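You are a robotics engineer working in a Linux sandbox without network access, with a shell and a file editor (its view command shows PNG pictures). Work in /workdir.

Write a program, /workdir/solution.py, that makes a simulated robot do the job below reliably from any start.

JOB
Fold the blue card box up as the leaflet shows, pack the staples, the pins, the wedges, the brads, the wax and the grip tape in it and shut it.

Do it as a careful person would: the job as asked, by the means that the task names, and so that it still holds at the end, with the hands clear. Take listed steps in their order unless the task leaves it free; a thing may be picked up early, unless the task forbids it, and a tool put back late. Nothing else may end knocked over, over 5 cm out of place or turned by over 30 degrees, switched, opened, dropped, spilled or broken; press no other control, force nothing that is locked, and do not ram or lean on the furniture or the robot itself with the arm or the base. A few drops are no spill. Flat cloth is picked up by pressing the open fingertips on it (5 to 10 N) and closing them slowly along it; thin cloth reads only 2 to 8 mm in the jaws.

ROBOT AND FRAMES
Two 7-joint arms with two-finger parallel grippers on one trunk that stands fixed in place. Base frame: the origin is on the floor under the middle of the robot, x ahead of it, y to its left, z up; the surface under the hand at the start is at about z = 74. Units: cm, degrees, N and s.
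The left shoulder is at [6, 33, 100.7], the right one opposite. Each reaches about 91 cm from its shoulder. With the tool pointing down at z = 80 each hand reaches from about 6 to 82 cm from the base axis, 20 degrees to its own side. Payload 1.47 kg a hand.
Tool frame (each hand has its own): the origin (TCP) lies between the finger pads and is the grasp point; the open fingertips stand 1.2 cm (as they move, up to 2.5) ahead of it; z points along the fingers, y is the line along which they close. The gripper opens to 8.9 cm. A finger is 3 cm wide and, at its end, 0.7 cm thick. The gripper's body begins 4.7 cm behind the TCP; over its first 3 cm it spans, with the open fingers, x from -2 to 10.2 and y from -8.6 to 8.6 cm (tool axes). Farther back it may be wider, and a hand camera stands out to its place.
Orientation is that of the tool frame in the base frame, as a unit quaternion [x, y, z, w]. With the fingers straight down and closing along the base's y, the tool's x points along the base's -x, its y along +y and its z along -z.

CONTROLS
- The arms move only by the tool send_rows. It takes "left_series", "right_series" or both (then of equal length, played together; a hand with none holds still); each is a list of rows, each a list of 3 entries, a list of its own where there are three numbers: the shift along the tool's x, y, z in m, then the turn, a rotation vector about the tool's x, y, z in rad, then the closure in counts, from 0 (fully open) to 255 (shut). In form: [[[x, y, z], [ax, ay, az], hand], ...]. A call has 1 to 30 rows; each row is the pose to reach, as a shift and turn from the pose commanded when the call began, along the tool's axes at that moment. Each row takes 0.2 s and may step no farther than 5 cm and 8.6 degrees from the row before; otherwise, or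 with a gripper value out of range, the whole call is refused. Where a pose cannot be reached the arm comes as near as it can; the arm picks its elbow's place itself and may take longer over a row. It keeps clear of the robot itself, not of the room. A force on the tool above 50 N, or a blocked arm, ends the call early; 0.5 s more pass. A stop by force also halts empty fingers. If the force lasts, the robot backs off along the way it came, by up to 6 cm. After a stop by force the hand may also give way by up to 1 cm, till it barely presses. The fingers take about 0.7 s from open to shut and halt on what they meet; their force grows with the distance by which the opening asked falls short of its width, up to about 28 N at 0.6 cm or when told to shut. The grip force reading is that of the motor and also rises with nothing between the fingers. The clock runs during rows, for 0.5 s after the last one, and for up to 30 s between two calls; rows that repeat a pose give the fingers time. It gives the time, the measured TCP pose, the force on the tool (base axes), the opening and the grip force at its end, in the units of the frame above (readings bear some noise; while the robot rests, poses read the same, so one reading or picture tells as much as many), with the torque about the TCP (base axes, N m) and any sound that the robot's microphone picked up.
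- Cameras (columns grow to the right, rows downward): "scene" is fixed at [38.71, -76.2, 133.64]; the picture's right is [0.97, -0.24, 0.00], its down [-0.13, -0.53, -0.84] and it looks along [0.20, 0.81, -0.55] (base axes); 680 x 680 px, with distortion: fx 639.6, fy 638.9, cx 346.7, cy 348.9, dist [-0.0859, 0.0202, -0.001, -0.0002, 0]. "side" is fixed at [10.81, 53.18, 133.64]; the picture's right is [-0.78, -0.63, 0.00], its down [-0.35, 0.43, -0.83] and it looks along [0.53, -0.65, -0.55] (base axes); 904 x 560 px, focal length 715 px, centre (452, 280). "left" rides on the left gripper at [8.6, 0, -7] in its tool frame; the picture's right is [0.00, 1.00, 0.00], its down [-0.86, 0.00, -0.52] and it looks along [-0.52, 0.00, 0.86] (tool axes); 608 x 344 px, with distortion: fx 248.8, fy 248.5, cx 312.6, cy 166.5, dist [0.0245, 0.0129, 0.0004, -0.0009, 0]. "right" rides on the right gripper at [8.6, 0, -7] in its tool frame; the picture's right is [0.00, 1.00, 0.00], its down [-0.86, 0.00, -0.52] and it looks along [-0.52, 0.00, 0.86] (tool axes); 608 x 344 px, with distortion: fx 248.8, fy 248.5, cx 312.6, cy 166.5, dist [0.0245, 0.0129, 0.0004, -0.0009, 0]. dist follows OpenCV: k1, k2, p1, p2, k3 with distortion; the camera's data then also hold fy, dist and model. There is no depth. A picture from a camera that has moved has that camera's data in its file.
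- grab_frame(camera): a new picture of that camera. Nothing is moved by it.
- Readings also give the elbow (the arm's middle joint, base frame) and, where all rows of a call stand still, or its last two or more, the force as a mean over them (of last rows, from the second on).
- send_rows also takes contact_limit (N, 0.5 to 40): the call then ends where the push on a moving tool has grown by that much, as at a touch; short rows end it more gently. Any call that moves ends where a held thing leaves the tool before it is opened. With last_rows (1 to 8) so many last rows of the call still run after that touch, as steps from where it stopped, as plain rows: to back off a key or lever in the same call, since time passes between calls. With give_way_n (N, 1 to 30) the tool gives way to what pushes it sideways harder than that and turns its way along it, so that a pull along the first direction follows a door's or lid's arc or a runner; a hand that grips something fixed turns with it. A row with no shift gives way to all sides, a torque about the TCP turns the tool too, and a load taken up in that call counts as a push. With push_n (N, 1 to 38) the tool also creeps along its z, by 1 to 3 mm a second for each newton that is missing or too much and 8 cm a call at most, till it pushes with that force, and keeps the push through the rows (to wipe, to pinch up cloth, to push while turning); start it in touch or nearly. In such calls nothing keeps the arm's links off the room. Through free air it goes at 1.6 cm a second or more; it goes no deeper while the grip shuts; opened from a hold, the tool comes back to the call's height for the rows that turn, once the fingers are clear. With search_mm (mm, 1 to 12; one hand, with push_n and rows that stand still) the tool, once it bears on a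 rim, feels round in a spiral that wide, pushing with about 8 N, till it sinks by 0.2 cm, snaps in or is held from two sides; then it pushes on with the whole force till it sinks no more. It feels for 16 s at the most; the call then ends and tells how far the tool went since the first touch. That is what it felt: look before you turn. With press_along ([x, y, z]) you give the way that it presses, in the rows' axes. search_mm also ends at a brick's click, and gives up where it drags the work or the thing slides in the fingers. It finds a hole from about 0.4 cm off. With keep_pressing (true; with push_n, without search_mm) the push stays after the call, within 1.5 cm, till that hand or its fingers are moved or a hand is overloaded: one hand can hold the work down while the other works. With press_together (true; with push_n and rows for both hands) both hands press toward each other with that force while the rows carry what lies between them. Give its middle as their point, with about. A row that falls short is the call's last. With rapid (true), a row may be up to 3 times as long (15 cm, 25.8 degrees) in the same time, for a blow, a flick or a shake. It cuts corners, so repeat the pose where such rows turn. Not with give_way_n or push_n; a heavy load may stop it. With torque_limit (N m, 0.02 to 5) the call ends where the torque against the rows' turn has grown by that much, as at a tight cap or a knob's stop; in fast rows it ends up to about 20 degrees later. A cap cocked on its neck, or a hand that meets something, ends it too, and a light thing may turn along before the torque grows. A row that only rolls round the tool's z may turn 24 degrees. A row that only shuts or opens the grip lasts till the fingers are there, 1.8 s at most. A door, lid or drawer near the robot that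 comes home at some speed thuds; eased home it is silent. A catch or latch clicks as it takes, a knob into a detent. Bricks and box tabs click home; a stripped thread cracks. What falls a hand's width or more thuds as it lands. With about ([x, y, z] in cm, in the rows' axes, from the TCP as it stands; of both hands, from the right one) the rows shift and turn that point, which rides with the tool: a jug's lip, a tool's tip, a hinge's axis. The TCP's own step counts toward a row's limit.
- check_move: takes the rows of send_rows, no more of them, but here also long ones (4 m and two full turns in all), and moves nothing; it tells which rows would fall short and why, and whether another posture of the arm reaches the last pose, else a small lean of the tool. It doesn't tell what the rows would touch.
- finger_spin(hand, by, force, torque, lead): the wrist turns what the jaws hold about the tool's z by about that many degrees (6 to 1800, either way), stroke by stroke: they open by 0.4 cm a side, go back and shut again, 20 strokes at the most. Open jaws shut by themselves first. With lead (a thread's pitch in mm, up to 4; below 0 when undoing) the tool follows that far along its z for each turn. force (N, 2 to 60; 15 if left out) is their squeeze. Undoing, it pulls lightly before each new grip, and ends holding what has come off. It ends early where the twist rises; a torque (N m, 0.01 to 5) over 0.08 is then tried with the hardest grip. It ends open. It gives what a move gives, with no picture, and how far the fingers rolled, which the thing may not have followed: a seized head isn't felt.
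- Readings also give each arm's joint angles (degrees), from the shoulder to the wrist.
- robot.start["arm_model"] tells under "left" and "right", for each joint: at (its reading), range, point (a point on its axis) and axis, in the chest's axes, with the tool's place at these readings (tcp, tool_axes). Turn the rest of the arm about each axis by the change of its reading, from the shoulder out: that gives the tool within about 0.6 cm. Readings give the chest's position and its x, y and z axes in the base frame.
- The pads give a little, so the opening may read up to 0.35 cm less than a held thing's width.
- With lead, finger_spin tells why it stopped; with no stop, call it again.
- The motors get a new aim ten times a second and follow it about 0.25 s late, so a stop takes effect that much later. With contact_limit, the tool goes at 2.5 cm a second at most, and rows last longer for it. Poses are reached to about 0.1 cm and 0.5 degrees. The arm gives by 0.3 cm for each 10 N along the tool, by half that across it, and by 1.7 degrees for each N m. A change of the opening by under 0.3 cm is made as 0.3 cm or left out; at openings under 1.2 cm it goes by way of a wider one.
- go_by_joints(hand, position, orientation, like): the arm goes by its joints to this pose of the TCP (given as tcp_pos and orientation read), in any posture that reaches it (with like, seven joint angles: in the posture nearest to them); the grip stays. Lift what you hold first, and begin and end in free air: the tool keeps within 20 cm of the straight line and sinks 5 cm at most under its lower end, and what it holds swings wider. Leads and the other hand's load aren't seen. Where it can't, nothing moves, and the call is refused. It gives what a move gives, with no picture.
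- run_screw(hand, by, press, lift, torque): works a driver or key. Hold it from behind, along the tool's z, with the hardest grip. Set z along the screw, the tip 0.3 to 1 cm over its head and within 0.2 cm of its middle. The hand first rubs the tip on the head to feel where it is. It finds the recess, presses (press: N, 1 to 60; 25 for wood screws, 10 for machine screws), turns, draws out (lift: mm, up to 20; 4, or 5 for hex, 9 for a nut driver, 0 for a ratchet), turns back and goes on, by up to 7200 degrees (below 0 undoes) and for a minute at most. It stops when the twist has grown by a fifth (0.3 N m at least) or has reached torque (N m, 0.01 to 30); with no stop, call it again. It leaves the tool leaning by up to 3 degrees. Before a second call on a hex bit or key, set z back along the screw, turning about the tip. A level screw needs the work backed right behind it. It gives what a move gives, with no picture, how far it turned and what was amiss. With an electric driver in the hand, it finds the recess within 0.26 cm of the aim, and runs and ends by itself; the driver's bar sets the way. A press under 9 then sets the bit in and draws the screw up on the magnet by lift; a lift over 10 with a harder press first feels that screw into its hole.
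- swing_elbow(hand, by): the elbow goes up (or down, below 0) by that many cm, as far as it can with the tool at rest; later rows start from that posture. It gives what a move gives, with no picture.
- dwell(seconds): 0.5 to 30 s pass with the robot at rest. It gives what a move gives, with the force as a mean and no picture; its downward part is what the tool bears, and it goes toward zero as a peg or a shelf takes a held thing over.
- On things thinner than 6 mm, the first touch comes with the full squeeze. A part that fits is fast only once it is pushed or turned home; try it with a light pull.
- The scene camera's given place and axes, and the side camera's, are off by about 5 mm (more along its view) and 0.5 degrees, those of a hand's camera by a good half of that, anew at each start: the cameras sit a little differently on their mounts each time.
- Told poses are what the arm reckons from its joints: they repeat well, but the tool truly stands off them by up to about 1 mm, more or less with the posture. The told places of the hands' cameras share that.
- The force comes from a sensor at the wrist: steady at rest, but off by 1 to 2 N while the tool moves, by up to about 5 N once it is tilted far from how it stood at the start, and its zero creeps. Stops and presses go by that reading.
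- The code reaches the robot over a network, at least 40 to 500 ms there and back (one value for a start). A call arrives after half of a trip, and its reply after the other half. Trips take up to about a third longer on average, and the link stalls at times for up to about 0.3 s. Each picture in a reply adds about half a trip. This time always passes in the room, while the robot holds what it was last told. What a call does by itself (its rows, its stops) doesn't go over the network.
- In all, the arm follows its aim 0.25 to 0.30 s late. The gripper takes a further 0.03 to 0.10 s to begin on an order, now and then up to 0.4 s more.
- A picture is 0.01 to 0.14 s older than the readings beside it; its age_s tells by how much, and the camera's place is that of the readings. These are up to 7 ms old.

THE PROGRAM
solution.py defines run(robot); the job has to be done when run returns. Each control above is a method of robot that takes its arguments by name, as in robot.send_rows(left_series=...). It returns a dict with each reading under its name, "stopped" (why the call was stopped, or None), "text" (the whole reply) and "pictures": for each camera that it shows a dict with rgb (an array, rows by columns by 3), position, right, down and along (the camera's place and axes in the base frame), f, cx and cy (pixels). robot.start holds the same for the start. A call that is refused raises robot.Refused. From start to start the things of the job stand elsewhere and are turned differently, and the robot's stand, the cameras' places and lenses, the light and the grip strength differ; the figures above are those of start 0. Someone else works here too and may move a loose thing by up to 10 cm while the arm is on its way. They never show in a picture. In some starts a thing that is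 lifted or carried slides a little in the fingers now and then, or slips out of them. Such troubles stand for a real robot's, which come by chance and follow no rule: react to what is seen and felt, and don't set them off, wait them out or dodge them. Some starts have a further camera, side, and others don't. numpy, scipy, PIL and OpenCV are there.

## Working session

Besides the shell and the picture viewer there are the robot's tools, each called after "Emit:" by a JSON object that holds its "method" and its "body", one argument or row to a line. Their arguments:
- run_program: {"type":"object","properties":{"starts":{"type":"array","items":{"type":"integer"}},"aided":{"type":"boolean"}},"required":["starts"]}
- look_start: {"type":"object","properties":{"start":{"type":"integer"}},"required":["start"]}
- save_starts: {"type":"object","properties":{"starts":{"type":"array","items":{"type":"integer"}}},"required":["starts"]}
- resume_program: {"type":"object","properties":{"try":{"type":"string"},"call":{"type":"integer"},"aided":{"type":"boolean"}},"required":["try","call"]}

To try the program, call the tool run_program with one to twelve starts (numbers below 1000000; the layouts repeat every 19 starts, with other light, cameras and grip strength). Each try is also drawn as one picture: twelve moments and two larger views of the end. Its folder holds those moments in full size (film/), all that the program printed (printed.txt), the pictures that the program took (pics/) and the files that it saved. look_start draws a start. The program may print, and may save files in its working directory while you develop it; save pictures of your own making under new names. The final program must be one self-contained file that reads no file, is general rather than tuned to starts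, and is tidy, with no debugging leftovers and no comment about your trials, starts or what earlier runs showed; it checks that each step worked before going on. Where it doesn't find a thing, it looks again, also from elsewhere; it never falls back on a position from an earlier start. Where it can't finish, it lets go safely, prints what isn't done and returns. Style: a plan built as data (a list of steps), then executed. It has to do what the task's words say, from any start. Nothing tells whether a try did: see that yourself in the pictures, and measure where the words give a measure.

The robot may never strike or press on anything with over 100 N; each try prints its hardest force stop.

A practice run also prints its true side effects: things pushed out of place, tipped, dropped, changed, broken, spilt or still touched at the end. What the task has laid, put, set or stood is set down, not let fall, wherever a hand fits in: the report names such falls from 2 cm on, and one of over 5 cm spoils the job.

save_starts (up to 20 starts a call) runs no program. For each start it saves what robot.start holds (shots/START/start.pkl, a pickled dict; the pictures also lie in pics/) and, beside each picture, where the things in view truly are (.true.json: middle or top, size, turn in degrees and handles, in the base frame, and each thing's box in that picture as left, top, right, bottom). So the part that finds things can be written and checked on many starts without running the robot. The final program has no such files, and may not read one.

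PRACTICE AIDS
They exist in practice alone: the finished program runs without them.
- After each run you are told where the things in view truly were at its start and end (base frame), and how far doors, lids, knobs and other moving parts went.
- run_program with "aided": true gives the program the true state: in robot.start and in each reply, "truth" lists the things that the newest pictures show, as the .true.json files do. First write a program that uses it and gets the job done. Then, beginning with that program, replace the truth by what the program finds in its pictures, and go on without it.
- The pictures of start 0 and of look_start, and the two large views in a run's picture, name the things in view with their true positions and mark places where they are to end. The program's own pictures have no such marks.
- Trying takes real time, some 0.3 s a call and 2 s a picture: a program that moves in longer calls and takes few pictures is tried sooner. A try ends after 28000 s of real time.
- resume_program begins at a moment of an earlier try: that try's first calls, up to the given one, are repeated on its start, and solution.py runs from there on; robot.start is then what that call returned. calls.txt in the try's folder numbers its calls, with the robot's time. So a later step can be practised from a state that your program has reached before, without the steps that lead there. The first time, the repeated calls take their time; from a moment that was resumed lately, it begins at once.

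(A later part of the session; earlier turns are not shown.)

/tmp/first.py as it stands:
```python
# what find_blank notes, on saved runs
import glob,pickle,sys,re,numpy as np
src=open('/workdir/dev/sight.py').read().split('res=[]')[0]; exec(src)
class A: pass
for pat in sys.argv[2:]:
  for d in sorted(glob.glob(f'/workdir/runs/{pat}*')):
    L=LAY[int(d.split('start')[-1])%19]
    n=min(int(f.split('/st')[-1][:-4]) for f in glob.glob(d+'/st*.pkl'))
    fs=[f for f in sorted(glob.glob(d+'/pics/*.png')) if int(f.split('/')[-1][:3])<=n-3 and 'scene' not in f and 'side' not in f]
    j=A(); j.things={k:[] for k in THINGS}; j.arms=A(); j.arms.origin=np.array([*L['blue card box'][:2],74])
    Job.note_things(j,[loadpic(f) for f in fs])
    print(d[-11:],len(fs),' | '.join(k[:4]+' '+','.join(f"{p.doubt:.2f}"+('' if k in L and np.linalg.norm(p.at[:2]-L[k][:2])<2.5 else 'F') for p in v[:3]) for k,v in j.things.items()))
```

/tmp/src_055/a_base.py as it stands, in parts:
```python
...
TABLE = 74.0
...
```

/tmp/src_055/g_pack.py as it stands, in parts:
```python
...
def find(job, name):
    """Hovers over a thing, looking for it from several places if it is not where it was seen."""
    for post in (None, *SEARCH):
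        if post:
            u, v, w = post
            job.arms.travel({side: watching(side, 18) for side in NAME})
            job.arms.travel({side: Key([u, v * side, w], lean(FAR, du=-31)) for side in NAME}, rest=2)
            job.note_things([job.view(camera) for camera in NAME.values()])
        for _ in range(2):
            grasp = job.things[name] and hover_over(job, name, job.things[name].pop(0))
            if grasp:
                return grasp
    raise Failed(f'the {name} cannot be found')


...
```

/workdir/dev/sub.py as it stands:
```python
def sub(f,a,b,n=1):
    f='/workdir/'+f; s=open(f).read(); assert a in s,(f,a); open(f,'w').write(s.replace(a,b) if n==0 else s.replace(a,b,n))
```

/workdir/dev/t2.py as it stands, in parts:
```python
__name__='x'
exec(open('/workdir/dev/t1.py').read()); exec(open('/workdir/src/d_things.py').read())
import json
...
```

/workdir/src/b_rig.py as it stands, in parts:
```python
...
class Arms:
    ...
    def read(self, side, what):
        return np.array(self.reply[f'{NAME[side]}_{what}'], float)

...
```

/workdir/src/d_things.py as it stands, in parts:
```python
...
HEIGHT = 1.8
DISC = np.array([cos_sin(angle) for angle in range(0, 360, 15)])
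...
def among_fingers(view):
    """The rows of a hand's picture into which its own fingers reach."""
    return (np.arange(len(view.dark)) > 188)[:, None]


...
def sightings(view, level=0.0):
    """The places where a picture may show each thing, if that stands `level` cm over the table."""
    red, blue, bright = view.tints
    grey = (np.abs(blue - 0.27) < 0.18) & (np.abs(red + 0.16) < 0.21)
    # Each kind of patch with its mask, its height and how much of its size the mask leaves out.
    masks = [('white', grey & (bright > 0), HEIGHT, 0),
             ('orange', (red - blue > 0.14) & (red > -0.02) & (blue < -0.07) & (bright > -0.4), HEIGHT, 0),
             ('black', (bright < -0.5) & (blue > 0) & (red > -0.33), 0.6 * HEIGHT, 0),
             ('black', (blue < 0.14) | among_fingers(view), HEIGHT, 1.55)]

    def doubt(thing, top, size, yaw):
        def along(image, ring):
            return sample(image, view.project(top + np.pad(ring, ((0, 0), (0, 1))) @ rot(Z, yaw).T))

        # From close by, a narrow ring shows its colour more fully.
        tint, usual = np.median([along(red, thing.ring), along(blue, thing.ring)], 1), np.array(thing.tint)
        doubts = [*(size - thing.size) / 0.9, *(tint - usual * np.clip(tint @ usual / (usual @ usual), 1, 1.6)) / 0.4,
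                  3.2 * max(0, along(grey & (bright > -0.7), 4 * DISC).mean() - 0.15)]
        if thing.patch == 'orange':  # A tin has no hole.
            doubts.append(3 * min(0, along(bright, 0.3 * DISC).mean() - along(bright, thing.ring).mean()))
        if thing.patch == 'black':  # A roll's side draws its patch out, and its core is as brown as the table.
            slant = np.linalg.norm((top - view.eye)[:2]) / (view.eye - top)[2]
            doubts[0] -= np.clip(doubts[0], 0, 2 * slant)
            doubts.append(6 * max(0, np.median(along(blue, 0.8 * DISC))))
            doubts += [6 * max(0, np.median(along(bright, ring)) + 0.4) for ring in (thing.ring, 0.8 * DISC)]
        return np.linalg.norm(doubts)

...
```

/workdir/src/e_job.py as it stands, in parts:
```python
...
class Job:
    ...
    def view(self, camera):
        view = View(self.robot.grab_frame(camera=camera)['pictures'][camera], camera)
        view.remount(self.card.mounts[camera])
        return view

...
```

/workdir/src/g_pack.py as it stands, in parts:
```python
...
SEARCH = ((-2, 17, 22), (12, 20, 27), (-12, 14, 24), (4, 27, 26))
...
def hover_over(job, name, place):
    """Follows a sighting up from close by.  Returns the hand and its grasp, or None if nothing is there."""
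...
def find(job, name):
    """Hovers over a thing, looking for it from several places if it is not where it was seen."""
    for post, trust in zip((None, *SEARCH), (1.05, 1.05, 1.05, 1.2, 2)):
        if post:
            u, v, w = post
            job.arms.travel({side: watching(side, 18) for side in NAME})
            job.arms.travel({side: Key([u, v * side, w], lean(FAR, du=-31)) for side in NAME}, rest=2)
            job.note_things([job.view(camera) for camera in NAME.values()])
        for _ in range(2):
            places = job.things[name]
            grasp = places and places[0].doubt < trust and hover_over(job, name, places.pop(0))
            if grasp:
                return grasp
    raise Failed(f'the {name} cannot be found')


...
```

```bash
cd /workdir; python3 dev/sight.py src 062 069 072 > /tmp/sn.txt; python3 - <<'E'
exec(open('/workdir/dev/sub.py').read())
sub('src/d_things.py',"masks = [('white', grey & (bright > 0), HEIGHT, 0),","masks = [*(('white', grey & (bright > least), HEIGHT, 0) for least in (0, -0.25)),")
sub('src/d_things.py',"(blue < -0.07) & (bright > -0.4)","(blue < -0.07) & (bright > -0.55)")
E
python3 dev/sight.py src 062 069 072 > /tmp/sn2.txt & python3 /tmp/first.py src 062 069 072; wait; cat /tmp/sn.txt; echo; cat /tmp/sn2.txt
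```

```text
062_start25 8 stap 0.18 | pins 0.21 | wedg 0.32 | brad 0.30,1.25F,1.68F | wax 0.56,1.69F | grip 0.25,1.51F
062_start28 8 stap 0.21 | pins 0.47,1.25F,1.43F | wedg 0.62,1.51F | brad 0.31 | wax 0.43 | grip 0.22
062_start29 8 stap 0.50 | pins 0.39,1.23F | wedg 0.26 | brad 0.41,1.36F | wax 0.24,1.71F | grip 0.55
062_start30 8 stap 0.22 | pins 0.34,1.02F | wedg 0.61 | brad 0.32,1.28F,1.44F | wax 0.33 | grip 0.54
062_start31 8 stap 0.24 | pins 0.38,1.28F | wedg 0.33 | brad 0.38,1.32F | wax 0.44 | grip 0.37
062_start33 8 stap 0.24 | pins 0.27,1.47F | wedg 0.28 | brad 0.24,1.29F,1.44F | wax 0.45,1.39F | grip 0.31
062_start34 8 stap 0.26 | pins 0.66,1.31F,1.42F | wedg 0.28 | brad 0.36,1.51F | wax 0.32,1.57F | grip 0.24
062_start35 8 stap 0.42 | pins 0.27,1.39F | wedg 0.20 | brad 0.32,1.42F,1.60F | wax 0.34 | grip 0.75
062_start37 8 stap 0.57 | pins 0.22,1.32F | wedg 0.32 | brad 0.31,1.25F | wax 0.35 | grip 0.86
069_start36 8 stap 0.37 | pins 0.51,1.00F,1.10F | wedg 0.53 | brad 0.26,1.25F,1.33F | wax 0.49 | grip 0.35
069_start43 8 stap 0.58 | pins 0.26,1.35F | wedg 0.29 | brad 0.26,1.61F | wax 0.23 | grip 0.43
069_start49 8 stap 0.19 | pins 0.46,0.94F,1.11F | wedg 0.27,1.58F | brad 0.30,1.13F,1.56F | wax 0.42,1.66F | grip 0.39
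069_start53 8 stap 0.20 | pins 0.45,1.09F,1.45F | wedg 0.31 | brad 0.31 | wax 0.44,1.72F | grip 0.35
069_start56 8 stap 0.43 | pins 0.22 | wedg 0.30 | brad 0.33,1.63F | wax 0.35 | grip 0.92
069_start72 8 stap 0.30 | pins 0.44,1.69F | wedg 0.27 | brad 0.30,1.25F,1.51F | wax 0.63,1.58F | grip 0.27,1.32F
072_start57 8 stap 0.26 | pins 0.27,0.71F,0.99F | wedg 0.24 | brad 0.29,1.52F | wax 0.47 | grip 0.45
072_start58 8 stap 0.27 | pins 0.40 | wedg 0.27 | brad 0.39,1.47F | wax 0.37 | grip 0.33
072_start59 8 stap 0.30 | pins 0.38,1.02F,1.46F | wedg 0.16 | brad 0.27,1.39F,1.42F | wax 0.54 | grip 0.37
072_start60 8 stap 0.27 | pins 0.31,1.12F,1.60F | wedg 0.29,1.55F | brad 0.54,1.30F,1.58F | wax 0.46 | grip 0.45
072_start61 8 stap 0.18 | pins 0.22,0.94F,1.34F | wedg 0.23 | brad 0.50,1.24F | wax 0.37,1.56F,1.65F | grip 0.36
072_start63 8 stap 0.25 | pins 0.22,0.98F,1.21F | wedg 0.33,1.67F | brad 0.31,1.57F | wax 0.41,1.68F | grip 0.30,1.48F
072_start64 8 stap 0.28 | pins 0.26,1.07F | wedg 0.57,1.50F | brad 0.27,1.24F,1.47F | wax 0.50 | grip 0.41
072_start65 8 stap 0.21 | pins 0.52 | wedg 0.38 | brad 0.27,1.23F | wax 0.36,1.48F | grip 0.24
072_start66 8 stap 0.21 | pins 0.63,0.80F,1.40F | wedg 0.73 | brad 0.41,1.19F,1.24F | wax 0.42 | grip 0.40
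072_start67 8 stap 0.36 | pins 0.42 | wedg 0.29 | brad 0.41,1.17F,1.25F | wax 0.31 | grip 0.43
072_start69 8 stap 0.19 | pins 0.23,1.08F | wedg 0.40 | brad 0.27 | wax 0.28 | grip 0.33
072_start70 8 stap 0.84 | pins 0.34,1.06F,1.52F | wedg 0.35 | brad 0.33,1.53F | wax 0.38,1.57F | grip 0.31
staples true [347  64  26  58  24  28  24] false [0 0 0 0 0 0 0]
pins true [205 102  68  47  30  22  46] false [ 3 10 78 14 15 17 34]
wedges true [324  53  34  78  45  78  52] false [0 0 0 0 0 0 7]
brads true [245  75  83  21  11   6  10] false [ 0  0  2 14 14 29 61]
wax true [387 132  38  22   5   1   7] false [ 0  0  3 12 20 39 97]
grip tape true [515 113  65  15   8   9   7] false [ 0  0  0  5  3  6 12]

staples true [692 131  51 109  42  42  43] false [0 0 0 0 0 0 0]
pins true [264 152  98 108  47  37  71] false [ 40  45 195  91  56  60 133]
wedges true [649 104  69 155  92 154  98] false [ 0  0  0  0  0  2 29]
brads true [487 146 162  46  18   9  22] false [  0   0   5  50  54 122 149]
wax true [387 136  42  15   4   1   7] false [  0   0   1   0  13  34 117]
grip tape true [515 113  65  15   8   9   7] false [ 0  0  0  5  3  6 12]
```

```bash
cd /workdir; python3 - <<'E'
exec(open('/workdir/dev/sub.py').read())
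sub('src/d_things.py',"masks = [*(('white', grey & (bright > least), HEIGHT, 0) for least in (0, -0.25)),","masks = [('white', grey & (bright > 0), HEIGHT, 0),")
sub('src/d_things.py',"""among_fingers(view), HEIGHT, 1.55)]
""","""among_fingers(view), HEIGHT, 1.55)]
    if view.eye[2] < TABLE + 20:  # In the hand's shadow a label may be darker than the table.
        masks.append(('white', grey & (bright > -0.25), HEIGHT, 0))
""")
sub('src/g_pack.py',"""    for post, trust in zip((None, *SEARCH), (1.05, 1.05, 1.05, 1.2, 2)):
""","""    for post in (None, *SEARCH):
""")
sub('src/g_pack.py',"""            places = job.things[name]
            grasp = places and places[0].doubt < trust and hover_over(job, name, places.pop(0))
""","""            places = job.things[name]
            worth_a_look = places and (places[0].doubt < 1.15 or post == SEARCH[-1])
            grasp = worth_a_look and hover_over(job, name, places.pop(0))
""")
E
python3 dev/sight.py src 062 069 072 > /tmp/sn2.txt & python3 dev/close.py src 069 072; wait; cat /tmp/sn2.txt; cat dev/m
```

```text
069_start36 hover st9.00 pi0.29 we0.17 br0.19 wa0.34 gr0.15 tapeerr 0.0 0.1 | tray st0.6 pi0.6 we0.4 br0.1 wa0.6 st0.6 gr0.1 |
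069_start43 hover st0.21 pi0.21 we0.39 br0.26 wa0.39 gr0.22 tapeerr 0.3 0.3 | tray st0.2 pi0.3 we0.1 br0.1 wa0.3 gr0.1 |
069_start49 hover st0.18 pi0.23 we0.17 br0.11 wa0.33 gr0.94 tapeerr 0.5 0.5 0.5 | tray st0.4 pi0.3 we0.3 br0.1 wa0.3 gr0.4 |
069_start53 hover st0.29 pi0.22 we0.33 br0.25 wa0.33 gr0.37 tapeerr 0.2 0.4 | tray st0.3 pi0.3 we0.3 br0.1 wa0.4 gr0.1 |
069_start56 hover st0.15 pi0.20 we0.31 wa0.45 gr0.33 tapeerr 0.2 0.1 0.2 | tray st0.5 pi0.1 we0.4 br0.1 wa0.4 gr0.1 |
069_start72 hover st0.17 pi0.23 we0.32 br0.26 wa0.28 gr0.32 tapeerr 0.4 0.4 | tray st0.2 pi0.4 we0.2 br0.2 wa0.3 gr0.2 |
072_start57 hover st0.14 pi0.42 we0.23 br0.37 wa0.39 gr0.28 tapeerr 0.5 0.5 | tray st0.4 pi0.4 we0.2 br0.3 wa0.3 gr0.2 |
072_start58 hover tapeerr | tray |
072_start59 hover st0.25 pi0.11 we0.14 br0.08 wa9.00 gr0.16 tapeerr 0.1 0.1 | tray st0.5 pi0.2 we0.3 br0.1 wa0.4 gr0.1 |
072_start60 hover st0.17 pi9.00 we0.26 br0.09 wa0.41 gr0.10 tapeerr 0.3 0.3 | tray st0.3 pi0.2 we0.2 br0.1 wa0.3 gr0.5 | (-0.09, 's/162_left')
072_start61 hover st0.20 pi0.19 we0.19 br0.13 wa0.35 gr0.18 tapeerr 0.2 0.2 | tray st0.4 pi0.3 we0.4 br0.1 wa0.4 gr0.2 |
072_start63 hover st0.18 pi0.28 we0.21 br0.24 wa0.46 gr0.06 tapeerr 0.2 0.1 | tray st0.4 pi0.2 we0.2 br0.1 wa0.3 gr0.1 |
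072_start64 hover st0.16 pi0.33 we0.27 br0.07 wa0.36 gr0.23 tapeerr 0.4 0.4 | tray st0.3 pi0.2 we0.3 br0.0 wa0.4 gr0.3 |
072_start65 hover st0.30 pi0.12 we0.28 br0.10 wa0.35 gr0.16 tapeerr 0.6 0.7 | tray st0.4 pi0.2 we0.2 br0.0 wa0.4 gr0.2 | (-0.1, 's/164_left')
072_start66 hover st0.23 pi0.70 we0.12 br0.08 wa0.33 gr0.14 tapeerr 0.2 0.1 | tray st0.4 pi0.2 we0.4 br0.1 wa0.4 gr0.1 |
072_start67 hover st9.00 pi0.13 we0.43 br0.14 wa0.46 gr0.39 tapeerr 0.1 0.1 | tray st0.3 pi0.1 we0.2 br0.1 wa0.3 gr0.3 |
072_start69 hover st0.15 pi0.47 we0.29 br0.40 wa0.22 gr0.27 tapeerr 0.2 0.1 | tray st0.4 pi0.4 we0.3 br0.2 wa0.4 gr0.1 |
072_start70 hover st0.21 pi0.70 we0.28 br0.22 wa0.41 gr0.29 tapeerr 0.2 0.2 | tray st0.3 pi0.1 we0.2 br0.1 wa0.4 gr0.2 |
staples true [423  66  27  60  24  30  26] false [0 0 0 0 0 0 0]
pins true [241 115  73  54  31  23  49] false [ 3 15 82 22 26 26 50]
wedges true [430  63  40  81  45  78  54] false [ 0  0  0  0  0  1 12]
brads true [325  88  86  21  13   7  14] false [ 0  0  4 27 24 52 80]
wax true [387 136  42  15   4   1   7] false [  0   0   1   0  13  34 117]
grip tape true [515 113  65  15   8   9   7] false [ 0  0  0  5  3  6 12]
cd /workdir/dev; (python3 mock.py 0 1 2 3 4 5 6 7 8 > /tmp/a.txt & python3 mock.py 9 10 11 12 13 14 15 16 17 18 > /tmp/b.txt; wait); cat /tmp/a.txt /tmp/b.txt
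```

```bash
cd /workdir; python3 - <<'E'
exec(open('/workdir/dev/sub.py').read())
sub('src/d_things.py',"    if view.eye[2] < TABLE + 20:  # In","    close = view.eye[2] < TABLE + 20\n    if close:  # In")
sub('src/d_things.py',"4 * DISC).mean() - 0.15)]","4 * DISC).mean() - (0.35 if close else 0.15))]")
E
sed -n '/^def sightings/,$p' src/d_things.py; dev/b final; dev/m 2>&1 | tail -22
```

```text
def sightings(view, level=0.0):
    """The places where a picture may show each thing, if that stands `level` cm over the table."""
    red, blue, bright = view.tints
    grey = (np.abs(blue - 0.27) < 0.18) & (np.abs(red + 0.16) < 0.21)
    # Each kind of patch with its mask, its height and how much of its size the mask leaves out.
    masks = [('white', grey & (bright > 0), HEIGHT, 0),
             ('orange', (red - blue > 0.14) & (red > -0.02) & (blue < -0.07) & (bright > -0.55), HEIGHT, 0),
             ('black', (bright < -0.5) & (blue > 0) & (red > -0.33), 0.6 * HEIGHT, 0),
             ('black', (blue < 0.14) | among_fingers(view), HEIGHT, 1.55)]
    close = view.eye[2] < TABLE + 20
    if close:  # In the hand's shadow a label may be darker than the table.
        masks.append(('white', grey & (bright > -0.25), HEIGHT, 0))

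    def doubt(thing, top, size, yaw):
        def along(image, ring):
            return sample(image, view.project(top + np.pad(ring, ((0, 0), (0, 1))) @ rot(Z, yaw).T))

        # From close by, a narrow ring shows its colour more fully.
        tint, usual = np.median([along(red, thing.ring), along(blue, thing.ring)], 1), np.array(thing.tint)
        doubts = [*(size - thing.size) / 0.9, *(tint - usual * np.clip(tint @ usual / (usual @ usual), 1, 1.6)) / 0.4,
                  3.2 * max(0, along(grey & (bright > -0.7), 4 * DISC).mean() - (0.35 if close else 0.15))]
        if thing.patch == 'orange':  # A tin has no hole.
            doubts.append(3 * min(0, along(bright, 0.3 * DISC).mean() - along(bright, thing.ring).mean()))
        if thing.patch == 'black':  # A roll's side draws its patch out, and its core is as brown as the table.
            slant = np.linalg.norm((top - view.eye)[:2]) / (view.eye - top)[2]
            doubts[0] -= np.clip(doubts[0], 0, 2 * slant)
            doubts.append(6 * max(0, np.median(along(blue, 0.8 * DISC))))
            doubts += [6 * max(0, np.median(along(bright, ring)) + 0.4) for ring in (thing.ring, 0.8 * DISC)]
        return np.linalg.norm(doubts)

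    found = {name: [] for name in THINGS}
    for patch, mask, height, more in masks:
        for middle, size, yaw in patches(view, mask, level + height):
            top = np.array([*middle, TABLE + level + HEIGHT])
            least, name = min((doubt(thing, top, size + more, yaw), name)
                              for name, thing in THINGS.items() if thing.patch == patch)
            if least < 1.4:
                found[name].append(Sighting(least, top, yaw))
    return found
0 2505 
1 2522 
2 2508 
3 2553 
4 2541 
5 2528 front wall up:lean=6 | inner wall in:lean=3
6 2565 
7 2484 
8 2569 
9 2527 tuck in:j1=170,dev=11
10 2572 
11 2600 tuck in:dev=11
12 2481 
13 2486 
14 2561 
15 2565 front wall up:lean=15 | inner wall in:lean=9
16 2527 
fold the left side up (array([1.2, 1.2, 5.7]), array([0. , 3.9, 3.8]), array([ 0. ,  1. , -0.3]))
fold the right side up (array([-0.4, -1.8,  7.4]), array([-0. , -1. , -0.3]), array([-0. , -4.1,  4. ]))
17 2495 left side up:gap=0 | right side up:gap=0 | inner wall in:gap=1
18 2545 left front ear in:j4=178 | tuck in:j1=172,dev=11,sink=3 | grip tape:j4=181
```

Emit:
{"method": "run_program", "body": {
  "starts": [58,57,73,74,75,76,77,78,79,80,81,82]
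}}

```text
start 58: the program ran to its end; ended at 1038 s after 543 calls; force stops 0; side effects: none; picture: runs/073_start58/film.png
truly, at the start (base frame, cm): blue card box middle [48.7, 5.0, 74.1], turned -89.0 degrees; staples middle [45.4, 25.3, 74.9], turned -122.0 degrees; blue card box inside top [48.8, 5.0, 74.3], turned -89.0 degrees; pins middle [68.5, -21.7, 74.9], turned 140.0 degrees; wedges middle [74.2, 19.6, 74.9], turned 95.0 degrees; brads middle [50.9, -25.0, 74.9], turned 127.0 degrees; wax middle [43.9, -14.9, 74.9], turned 178.0 degrees; grip tape middle [60.3, 26.3, 74.9], turned -119.0 degrees; blue card box left front ear middle [39.0, 15.9, 74.1], turned to -0.0 degrees (shut 90.0, open 0.0); blue card box left side middle [48.5, 16.1, 74.1], turned to 0.0 degrees (shut 90.0, open 0.0); blue card box front wall middle [39.3, 4.8, 74.1], turned to -0.0 degrees (shut 90.0, open 0.0); blue card box wall top middle [36.6, 4.8, 74.1], turned to -0.0 degrees (shut 90.0, open 0.0); blue card box left back ear middle [57.7, 16.2, 74.1], turned to 0.0 degrees (shut 90.0, open 0.0); blue card box inner wall middle [33.9, 4.7, 74.1], turned to 0.0 degrees (shut 90.0, open 0.0); blue card box right front ear middle [39.4, -6.2, 74.1], turned to -0.0 degrees (shut 90.0, open 0.0); blue card box back wall middle [58.0, 5.2, 74.1], turned to -0.0 degrees (shut 90.0, open 0.0)
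truly, at the end (base frame, cm): blue card box middle [50.4, 5.5, 74.1], turned -91.0 degrees; staples middle [53.5, 10.8, 75.2], turned 179.0 degrees; blue card box inside top [50.5, 5.5, 74.3], turned -91.0 degrees; pins middle [53.9, 0.2, 75.2], turned -1.0 degrees; wedges middle [48.5, 10.9, 75.2], turned -2.0 degrees; brads middle [48.4, 0.4, 75.2], turned 178.0 degrees; wax middle [54.0, 5.5, 75.2], turned 147.0 degrees; grip tape middle [48.3, 5.6, 75.2], turned -60.0 degrees; blue card box right lid wing middle [50.7, -2.7, 77.1], turned to 89.9 degrees (shut 90.0, open 0.0); blue card box left lid wing middle [50.9, 13.7, 77.1], turned to 88.4 degrees (shut 90.0, open 0.0); blue card box right side middle [50.2, -3.2, 76.6], turned to 89.3 degrees (shut 90.0, open 0.0); blue card box left side middle [50.5, 14.2, 76.6], turned to 89.3 degrees (shut 90.0, open 0.0); blue card box right back ear middle [56.9, -0.6, 76.6], turned to 89.4 degrees (shut 90.0, open 0.0); blue card box left back ear middle [57.0, 11.4, 76.6], turned to 89.4 degrees (shut 90.0, open 0.0); blue card box lid middle [51.0, 5.5, 78.9], turned to 92.9 degrees (shut 90.0, open 0.0); blue card box right front ear middle [43.7, -0.2, 76.6], turned to 89.6 degrees (shut 90.0, open 0.0)
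truly, parts that move: blue card box left front ear turns from 90 (shut) to 0 (open) degrees: -0 at the start, -6 to 153.1 on the way, 90.1 at the end; blue card box left side turns from 90 (shut) to 0 (open) degrees: 0 at the start, 0 to 137.4 on the way, 89.3 at the end; blue card box front wall turns from 90 (shut) to 0 (open) degrees: -0 at the start, -0.1 to 92.4 on the way, 89.5 at the end; blue card box wall top turns from 90 (shut) to 0 (open) degrees: -0 at the start, -0 to 85.7 on the way, 85.6 at the end; blue card box left back ear turns from 90 (shut) to 0 (open) degrees: 0 at the start, -6 to 160.5 on the way, 89.4 at the end; blue card box inner wall turns from 90 (shut) to 0 (open) degrees: 0 at the start, 0 to 127.2 on the way, 94.8 at the end; blue card box right front ear turns from 90 (shut) to 0 (open) degrees: -0 at the start, -9.1 to 152.4 on the way, 89.6 at the end; blue card box back wall turns from 90 (shut) to 0 (open) degrees: -0 at the start, -0.6 to 90.5 on the way, 89.7 at the end
The box is folded, packed and shut.

start 57: the program ran to its end; ended at 1047 s after 553 calls; force stops 0; side effects: none; picture: runs/073_start57/film.png
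truly, at the start (base frame, cm): blue card box middle [51.8, -9.8, 74.1], turned -82.0 degrees; staples middle [46.5, 16.9, 74.9], turned 155.0 degrees; blue card box inside top [52.0, -9.8, 74.3], turned -82.0 degrees; pins middle [55.9, -28.5, 74.9], turned 24.0 degrees; wedges middle [54.8, 11.3, 74.9], turned -66.0 degrees; brads middle [67.7, -27.8, 74.9], turned -109.0 degrees; wax middle [36.3, 7.8, 74.9], turned -33.0 degrees; grip tape middle [68.8, 13.6, 74.9], turned -176.0 degrees; stop collar middle [55.5, -43.0, 74.6], turned -90.0 degrees; cap nut middle [64.0, -42.5, 75.0], turned -90.0 degrees; blue card box right side middle [53.4, -20.8, 74.1], turned to 0.0 degrees (shut 90.0, open 0.0); leather grip middle [47.5, -43.0, 74.9], turned -90.0 degrees; blue card box right back ear middle [62.6, -19.4, 74.1], turned to 0.0 degrees (shut 90.0, open 0.0); blue card box right front ear middle [44.0, -22.1, 74.1], turned to -0.0 degrees (shut 90.0, open 0.0); rubber buffer middle [63.5, -49.5, 74.5], turned -90.0 degrees; brass ferrule middle [48.5, -49.5, 74.4], turned -90.0 degrees
truly, at the end (base frame, cm): blue card box middle [53.4, -10.1, 74.1], turned -79.0 degrees; staples middle [55.8, -4.3, 75.2], turned -169.0 degrees; blue card box inside top [53.5, -10.0, 74.3], turned -79.0 degrees; pins middle [57.7, -14.8, 75.2], turned 12.0 degrees; wedges middle [50.6, -5.4, 75.2], turned 11.0 degrees; brads middle [52.5, -16.0, 75.2], turned 12.0 degrees; wax middle [57.0, -9.5, 75.2], turned 13.0 degrees; grip tape middle [51.5, -10.7, 75.2], turned -57.0 degrees; blue card box right lid wing middle [55.4, -18.0, 77.1], turned to 89.7 degrees (shut 90.0, open 0.0); blue card box left lid wing middle [52.2, -1.9, 77.1], turned to 87.7 degrees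 (shut 90.0, open 0.0); blue card box right side middle [55.1, -18.6, 76.6], turned to 89.3 degrees (shut 90.0, open 0.0); blue card box left side middle [51.7, -1.5, 76.6], turned to 89.4 degrees (shut 90.0, open 0.0); blue card box right back ear middle [61.0, -14.6, 76.6], turned to 89.4 degrees (shut 90.0, open 0.0); blue card box left back ear middle [58.7, -2.9, 76.6], turned to 89.4 degrees (shut 90.0, open 0.0); blue card box lid middle [54.1, -9.9, 78.9], turned to 93.3 degrees (shut 90.0, open 0.0); blue card box right front ear middle [48.0, -17.0, 76.6], turned to 89.6 degrees (shut 90.0, open 0.0)
truly, parts that move: blue card box right side turns from 90 (shut) to 0 (open) degrees: 0 at the start, 0 to 139 on the way, 89.3 at the end; blue card box right back ear turns from 90 (shut) to 0 (open) degrees: 0 at the start, -9.3 to 160.1 on the way, 89.4 at the end; blue card box right front ear turns from 90 (shut) to 0 (open) degrees: -0 at the start, -9.3 to 152.5 on the way, 89.6 at the end; blue card box wall top turns from 90 (shut) to 0 (open) degrees: -0 at the start, -0 to 85.7 on the way, 85.7 at the end; blue card box front wall turns from 90 (shut) to 0 (open) degrees: -0 at the start, -0.2 to 92.2 on the way, 89.5 at the end; blue card box inner wall turns from 90 (shut) to 0 (open) degrees: 0 at the start, 0 to 123.4 on the way, 94.8 at the end; blue card box left side turns from 90 (shut) to 0 (open) degrees: 0 at the start, 0 to 137.2 on the way, 89.4 at the end; blue card box left front ear turns from 90 (shut) to 0 (open) degrees: -0 at the start, -5.6 to 153.3 on the way, 90.1 at the end
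The box is folded, packed and shut.

start 73: the program ran to its end; ended at 1281 s after 614 calls; force stops 1, the hardest at 50 N; side effects: none; picture: runs/073_start73/film.png
truly, at the start (base frame, cm): blue card box middle [47.9, -5.6, 74.1], turned -104.0 degrees; staples middle [39.2, 12.6, 74.9], turned -55.0 degrees; blue card box inside top [48.1, -5.7, 74.3], turned -104.0 degrees; pins middle [36.5, -35.6, 74.9], turned -124.0 degrees; wedges middle [63.3, 16.3, 74.9], turned 113.0 degrees; brads middle [43.9, -25.5, 74.9], turned -46.0 degrees; wax middle [30.3, 5.6, 74.9], turned -165.0 degrees; grip tape middle [32.0, 18.4, 74.9], turned -22.0 degrees; blue card box right side middle [45.3, -16.4, 74.1], turned to 0.0 degrees (shut 90.0, open 0.0); blue card box right front ear middle [36.1, -14.1, 74.1], turned to -0.0 degrees (shut 90.0, open 0.0); blue card box left front ear middle [41.3, 7.3, 74.1], turned to -0.0 degrees (shut 90.0, open 0.0); blue card box right back ear middle [54.3, -18.6, 74.1], turned to 0.0 degrees (shut 90.0, open 0.0); blue card box front wall middle [38.8, -3.4, 74.1], turned to -0.0 degrees (shut 90.0, open 0.0); blue card box left side middle [50.5, 5.1, 74.1], turned to 0.0 degrees (shut 90.0, open 0.0); blue card box wall top middle [36.2, -2.8, 74.1], turned to -0.0 degrees (shut 90.0, open 0.0); blue card box back wall middle [57.0, -7.8, 74.1], turned to -0.0 degrees (shut 90.0, open 0.0)
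truly, at the end (base frame, cm): blue card box middle [48.6, -5.3, 74.1], turned -105.0 degrees; staples middle [53.2, -1.0, 75.2], turned -15.0 degrees; blue card box inside top [48.8, -5.4, 74.3], turned -105.0 degrees; pins middle [50.1, -11.1, 75.2], turned 165.0 degrees; wedges middle [48.3, 0.3, 75.2], turned 165.0 degrees; brads middle [45.3, -9.9, 75.2], turned -14.0 degrees; wax middle [52.1, -6.2, 75.2], turned -136.0 degrees; blue card box right lid wing middle [47.0, -13.4, 77.0], turned to 90.9 degrees (shut 90.0, open 0.0); blue card box left lid wing middle [51.1, 2.5, 77.0], turned to 89.5 degrees (shut 90.0, open 0.0); blue card box right side middle [46.4, -13.7, 76.6], turned to 89.5 degrees (shut 90.0, open 0.0); blue card box left side middle [50.8, 3.1, 76.6], turned to 89.5 degrees (shut 90.0, open 0.0); blue card box right back ear middle [53.5, -12.8, 76.6], turned to 89.4 degrees (shut 90.0, open 0.0); blue card box left back ear middle [56.5, -1.2, 76.6], turned to 89.4 degrees (shut 90.0, open 0.0); blue card box lid middle [49.3, -5.5, 78.8], turned to 94.1 degrees (shut 90.0, open 0.0); blue card box left front ear middle [43.7, 1.9, 76.6], turned to 89.6 degrees (shut 90.0, open 0.0); blue card box right front ear middle [40.8, -9.3, 76.6], turned to 89.6 degrees (shut 90.0, open 0.0)
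truly, parts that move: blue card box right side turns from 90 (shut) to 0 (open) degrees: 0 at the start, 0 to 138 on the way, 89.5 at the end; blue card box right front ear turns from 90 (shut) to 0 (open) degrees: -0 at the start, -7.2 to 152.7 on the way, 89.6 at the end; blue card box left front ear turns from 90 (shut) to 0 (open) degrees: -0 at the start, -8 to 153.1 on the way, 89.6 at the end; blue card box right back ear turns from 90 (shut) to 0 (open) degrees: 0 at the start, -7.1 to 158.2 on the way, 89.4 at the end; blue card box front wall turns from 90 (shut) to 0 (open) degrees: -0 at the start, -0.3 to 92.2 on the way, 89.5 at the end; blue card box left side turns from 90 (shut) to 0 (open) degrees: 0 at the start, 0 to 138.4 on the way, 89.5 at the end; blue card box wall top turns from 90 (shut) to 0 (open) degrees: -0 at the start, -0 to 86.4 on the way, 86.4 at the end; blue card box back wall turns from 90 (shut) to 0 (open) degrees: -0 at the start, -0.3 to 90.5 on the way, 87.4 at the end
Trouble in "shut the lid": stopped in row 4 (right hand): the force on the tool passed its limit at 50 N (the readings are from after the stop); the commanded pose is now the measured one
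The box is folded, packed and shut.

start 74: the program ran to its end; ended at 1233 s after 622 calls; force stops 0; side effects: none; picture: runs/073_start74/film.png
truly, at the start (base frame, cm): blue card box middle [43.6, 0.2, 74.1], turned -88.0 degrees; staples middle [39.2, 21.8, 74.9], turned -104.0 degrees; blue card box inside top [43.8, 0.2, 74.3], turned -88.0 degrees; pins middle [71.4, -16.6, 74.9], turned -67.0 degrees; wedges middle [31.6, 24.2, 74.9], turned -45.0 degrees; brads middle [56.2, -18.8, 74.9], turned 31.0 degrees; wax middle [47.7, -22.3, 74.9], turned -1.0 degrees; grip tape middle [46.8, 25.9, 74.9], turned -151.0 degrees; blue card box right side middle [44.0, -10.9, 74.1], turned to 0.0 degrees (shut 90.0, open 0.0); blue card box right front ear middle [34.5, -11.2, 74.1], turned to -0.0 degrees (shut 90.0, open 0.0); blue card box right back ear middle [53.2, -10.6, 74.1], turned to 0.0 degrees (shut 90.0, open 0.0); blue card box front wall middle [34.3, -0.1, 74.1], turned to -0.0 degrees (shut 90.0, open 0.0); leather grip middle [42.5, -33.0, 74.9], turned -90.0 degrees; blue card box back wall middle [52.9, 0.5, 74.1], turned to -0.0 degrees (shut 90.0, open 0.0); blue card box wall top middle [31.6, -0.2, 74.1], turned to -0.0 degrees (shut 90.0, open 0.0); stop collar middle [50.5, -33.0, 74.6], turned -90.0 degrees
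truly, at the end (base frame, cm): blue card box middle [44.2, 0.5, 74.1], turned -89.0 degrees; staples middle [48.0, 5.9, 75.2], turned 1.0 degrees; blue card box inside top [44.4, 0.5, 74.3], turned -89.0 degrees; pins middle [47.4, -4.9, 75.2], turned -179.0 degrees; wedges middle [42.5, 5.7, 75.2], turned 0.0 degrees; brads middle [42.2, -5.1, 75.2], turned 2.0 degrees; wax middle [47.7, 0.5, 75.2], turned -16.0 degrees; grip tape middle [42.5, 0.3, 75.2], turned -134.0 degrees; blue card box right lid wing middle [44.7, -7.7, 77.1], turned to 90.3 degrees (shut 90.0, open 0.0); blue card box left lid wing middle [44.4, 8.7, 77.1], turned to 90.0 degrees (shut 90.0, open 0.0); blue card box right side middle [44.4, -8.2, 76.6], turned to 89.2 degrees (shut 90.0, open 0.0); blue card box left side middle [44.1, 9.1, 76.6], turned to 89.2 degrees (shut 90.0, open 0.0); blue card box right back ear middle [50.9, -5.4, 76.6], turned to 89.5 degrees (shut 90.0, open 0.0); blue card box left back ear middle [50.7, 6.6, 76.6], turned to 89.5 degrees (shut 90.0, open 0.0); blue card box lid middle [44.9, 0.5, 78.9], turned to 92.2 degrees (shut 90.0, open 0.0); blue card box right front ear middle [37.7, -5.4, 76.6], turned to 89.6 degrees (shut 90.0, open 0.0)
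truly, parts that move: blue card box right side turns from 90 (shut) to 0 (open) degrees: 0 at the start, 0 to 139.1 on the way, 89.2 at the end; blue card box right front ear turns from 90 (shut) to 0 (open) degrees: -0 at the start, -9.6 to 153.7 on the way, 89.6 at the end; blue card box right back ear turns from 90 (shut) to 0 (open) degrees: 0 at the start, -9.5 to 158.1 on the way, 89.5 at the end; blue card box front wall turns from 90 (shut) to 0 (open) degrees: -0 at the start, -0.2 to 91.9 on the way, 89.5 at the end; blue card box back wall turns from 90 (shut) to 0 (open) degrees: -0 at the start, -0.1 to 90.5 on the way, 89.9 at the end; blue card box wall top turns from 90 (shut) to 0 (open) degrees: -0 at the start, -0 to 85.7 on the way, 85.7 at the end; blue card box left side turns from 90 (shut) to 0 (open) degrees: 0 at the start, 0 to 138.5 on the way, 89.2 at the end; blue card box left front ear turns from 90 (shut) to 0 (open) degrees: -0 at the start, -8.2 to 152.8 on the way, 90.1 at the end
Trouble in "fold the tuck in": the tuck is at 45 degrees
Trouble in "fold the tuck in": the tuck is at 42 degrees
The box is folded, packed and shut.

start 75: the program ran to its end; ended at 1436 s after 766 calls; force stops 0; side effects: none; picture: runs/073_start75/film.png
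truly, at the start (base frame, cm): blue card box middle [35.9, 5.8, 74.1], turned -81.0 degrees; staples middle [65.2, 27.6, 74.9], turned -96.0 degrees; blue card box inside top [36.1, 5.9, 74.3], turned -81.0 degrees; pins middle [24.7, -12.1, 74.9], turned 166.0 degrees; wedges middle [45.4, 32.0, 74.9], turned 91.0 degrees; brads middle [38.1, -12.4, 74.9], turned 160.0 degrees; wax middle [51.5, -9.4, 74.9], turned -179.0 degrees; grip tape middle [25.8, 34.4, 74.9], turned 151.0 degrees; blue card box right back ear middle [46.8, -3.5, 74.1], turned to 0.0 degrees (shut 90.0, open 0.0); blue card box right side middle [37.7, -5.1, 74.1], turned to 0.0 degrees (shut 90.0, open 0.0); blue card box right lid wing middle [55.7, -1.0, 74.1], turned to 0.0 degrees (shut 90.0, open 0.0); blue card box back wall middle [45.1, 7.4, 74.1], turned to -0.0 degrees (shut 90.0, open 0.0); blue card box lid middle [53.8, 8.8, 74.1], turned to -0.0 degrees (shut 90.0, open 0.0); blue card box right front ear middle [28.3, -6.6, 74.1], turned to -0.0 degrees (shut 90.0, open 0.0); blue card box front wall middle [26.7, 4.3, 74.1], turned to -0.0 degrees (shut 90.0, open 0.0); stop collar middle [45.5, -28.0, 74.6], turned -90.0 degrees
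truly, at the end (base frame, cm): blue card box middle [37.5, 5.9, 74.1], turned -82.0 degrees; staples middle [40.5, 11.5, 75.2], turned -172.0 degrees; blue card box inside top [37.6, 5.9, 74.3], turned -82.0 degrees; pins middle [40.6, 1.2, 75.2], turned -172.0 degrees; wedges middle [35.0, 10.7, 75.2], turned -172.0 degrees; brads middle [35.9, 0.6, 76.0], turned -172.0 degrees; wax middle [51.5, -9.4, 74.9], turned -179.0 degrees; grip tape middle [25.8, 34.4, 74.9], turned 151.0 degrees; blue card box left lid wing middle [50.7, 16.1, 82.9], turned to 90.3 degrees (shut 90.0, open 0.0); blue card box right lid wing middle [53.0, -0.1, 82.9], turned to 89.7 degrees (shut 90.0, open 0.0); blue card box right side middle [38.7, -2.7, 76.6], turned to 89.1 degrees (shut 90.0, open 0.0); blue card box left side middle [36.2, 14.5, 76.6], turned to 89.0 degrees (shut 90.0, open 0.0); blue card box right back ear middle [44.9, 0.9, 76.6], turned to 87.9 degrees (shut 90.0, open 0.0); blue card box left back ear middle [43.2, 12.8, 76.6], turned to 89.1 degrees (shut 90.0, open 0.0); blue card box right front ear middle [31.8, -0.7, 76.6], turned to 89.6 degrees (shut 90.0, open 0.0); blue card box left front ear middle [30.1, 10.7, 76.6], turned to 89.6 degrees (shut 90.0, open 0.0)
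truly, parts that move: blue card box right back ear turns from 90 (shut) to 0 (open) degrees: 0 at the start, -7.1 to 159.3 on the way, 87.9 at the end; blue card box right side turns from 90 (shut) to 0 (open) degrees: 0 at the start, 0 to 138 on the way, 89.1 at the end; blue card box right lid wing turns from 90 (shut) to 0 (open) degrees: 0 at the start, 0 to 162.9 on the way, 89.7 at the end; blue card box back wall turns from 90 (shut) to 0 (open) degrees: -0 at the start, -0.5 to 83.6 on the way, 40 at the end; blue card box lid turns from 90 (shut) to 0 (open) degrees: -0 at the start, -0.3 to 8.6 on the way, 0.2 at the end; blue card box right front ear turns from 90 (shut) to 0 (open) degrees: -0 at the start, -7.2 to 152.5 on the way, 89.6 at the end; blue card box front wall turns from 90 (shut) to 0 (open) degrees: -0 at the start, -0.1 to 92.2 on the way, 89.4 at the end; blue card box left back ear turns from 90 (shut) to 0 (open) degrees: 0 at the start, -7 to 159.5 on the way, 89.1 at the end
Trouble in "pack the brads": the brads is not seen in its place
Trouble in "pack the brads": the brads cannot be found
Trouble in "pack the brads": the brads cannot be found
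Trouble in "pack the brads": the brads cannot be found
Trouble in "pack the brads": the brads cannot be found
Not done: pack the brads; pack the wax; pack the grip tape; shut the lid

start 76: the program ran to its end; ended at 1049 s after 556 calls; force stops 0; side effects: none; picture: runs/073_start76/film.png
truly, at the start (base frame, cm): blue card box middle [51.8, -9.8, 74.1], turned -82.0 degrees; staples middle [46.5, 16.9, 74.9], turned 155.0 degrees; blue card box inside top [52.0, -9.8, 74.3], turned -82.0 degrees; pins middle [55.9, -28.4, 74.9], turned 24.0 degrees; wedges middle [54.8, 11.3, 74.9], turned -66.0 degrees; brads middle [67.8, -27.7, 74.9], turned -109.0 degrees; wax middle [36.3, 7.8, 74.9], turned -33.0 degrees; grip tape middle [68.8, 13.6, 74.9], turned -176.0 degrees; blue card box left side middle [50.2, 1.2, 74.1], turned to 0.0 degrees (shut 90.0, open 0.0); blue card box right front ear middle [44.0, -22.1, 74.1], turned to -0.0 degrees (shut 90.0, open 0.0); blue card box left back ear middle [59.4, 2.5, 74.1], turned to 0.0 degrees (shut 90.0, open 0.0); leather grip middle [47.5, -43.0, 74.9], turned -90.0 degrees; blue card box right side middle [53.4, -20.7, 74.1], turned to 0.0 degrees (shut 90.0, open 0.0); blue card box left front ear middle [40.8, -0.2, 74.1], turned to -0.0 degrees (shut 90.0, open 0.0); stop collar middle [55.5, -43.0, 74.6], turned -90.0 degrees; blue card box right back ear middle [62.6, -19.4, 74.1], turned to 0.0 degrees (shut 90.0, open 0.0)
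truly, at the end (base frame, cm): blue card box middle [53.4, -10.2, 74.1], turned -83.0 degrees; staples middle [56.2, -4.6, 75.2], turned -173.0 degrees; blue card box inside top [53.6, -10.2, 74.3], turned -83.0 degrees; pins middle [57.4, -15.1, 75.2], turned 7.0 degrees; wedges middle [50.8, -5.3, 75.2], turned 7.0 degrees; wax middle [57.3, -9.8, 75.2], turned 14.0 degrees; grip tape middle [51.6, -10.5, 75.2], turned -56.0 degrees; blue card box right lid wing middle [54.9, -18.4, 77.1], turned to 88.0 degrees (shut 90.0, open 0.0); blue card box left lid wing middle [52.8, -2.0, 77.1], turned to 89.4 degrees (shut 90.0, open 0.0); blue card box right side middle [54.5, -18.8, 76.6], turned to 89.2 degrees (shut 90.0, open 0.0); blue card box left side middle [52.3, -1.6, 76.6], turned to 89.2 degrees (shut 90.0, open 0.0); blue card box right back ear middle [60.7, -15.3, 76.6], turned to 89.4 degrees (shut 90.0, open 0.0); blue card box left back ear middle [59.2, -3.4, 76.6], turned to 89.4 degrees (shut 90.0, open 0.0); blue card box lid middle [54.1, -10.1, 78.9], turned to 92.5 degrees (shut 90.0, open 0.0); blue card box right front ear middle [47.6, -16.8, 76.6], turned to 89.6 degrees (shut 90.0, open 0.0); blue card box left front ear middle [46.2, -5.3, 76.6], turned to 89.6 degrees (shut 90.0, open 0.0)
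truly, parts that move: blue card box left side turns from 90 (shut) to 0 (open) degrees: 0 at the start, 0 to 139.3 on the way, 89.2 at the end; blue card box right front ear turns from 90 (shut) to 0 (open) degrees: -0 at the start, -12.3 to 152.9 on the way, 89.6 at the end; blue card box left back ear turns from 90 (shut) to 0 (open) degrees: 0 at the start, -10 to 158.8 on the way, 89.4 at the end; blue card box right side turns from 90 (shut) to 0 (open) degrees: 0 at the start, 0 to 140.4 on the way, 89.2 at the end; blue card box left front ear turns from 90 (shut) to 0 (open) degrees: -0 at the start, -10 to 155.3 on the way, 89.6 at the end; blue card box right back ear turns from 90 (shut) to 0 (open) degrees: 0 at the start, -12.3 to 160.3 on the way, 89.4 at the end; blue card box front wall turns from 90 (shut) to 0 (open) degrees: -0 at the start, -0.2 to 91.3 on the way, 89.5 at the end; blue card box wall top turns from 90 (shut) to 0 (open) degrees: -0 at the start, -0 to 85.2 on the way, 85.2 at the end
The box is folded, packed and shut.

start 77: the program ran to its end; ended at 1028 s after 542 calls; force stops 0; side effects: none; picture: runs/073_start77/film.png
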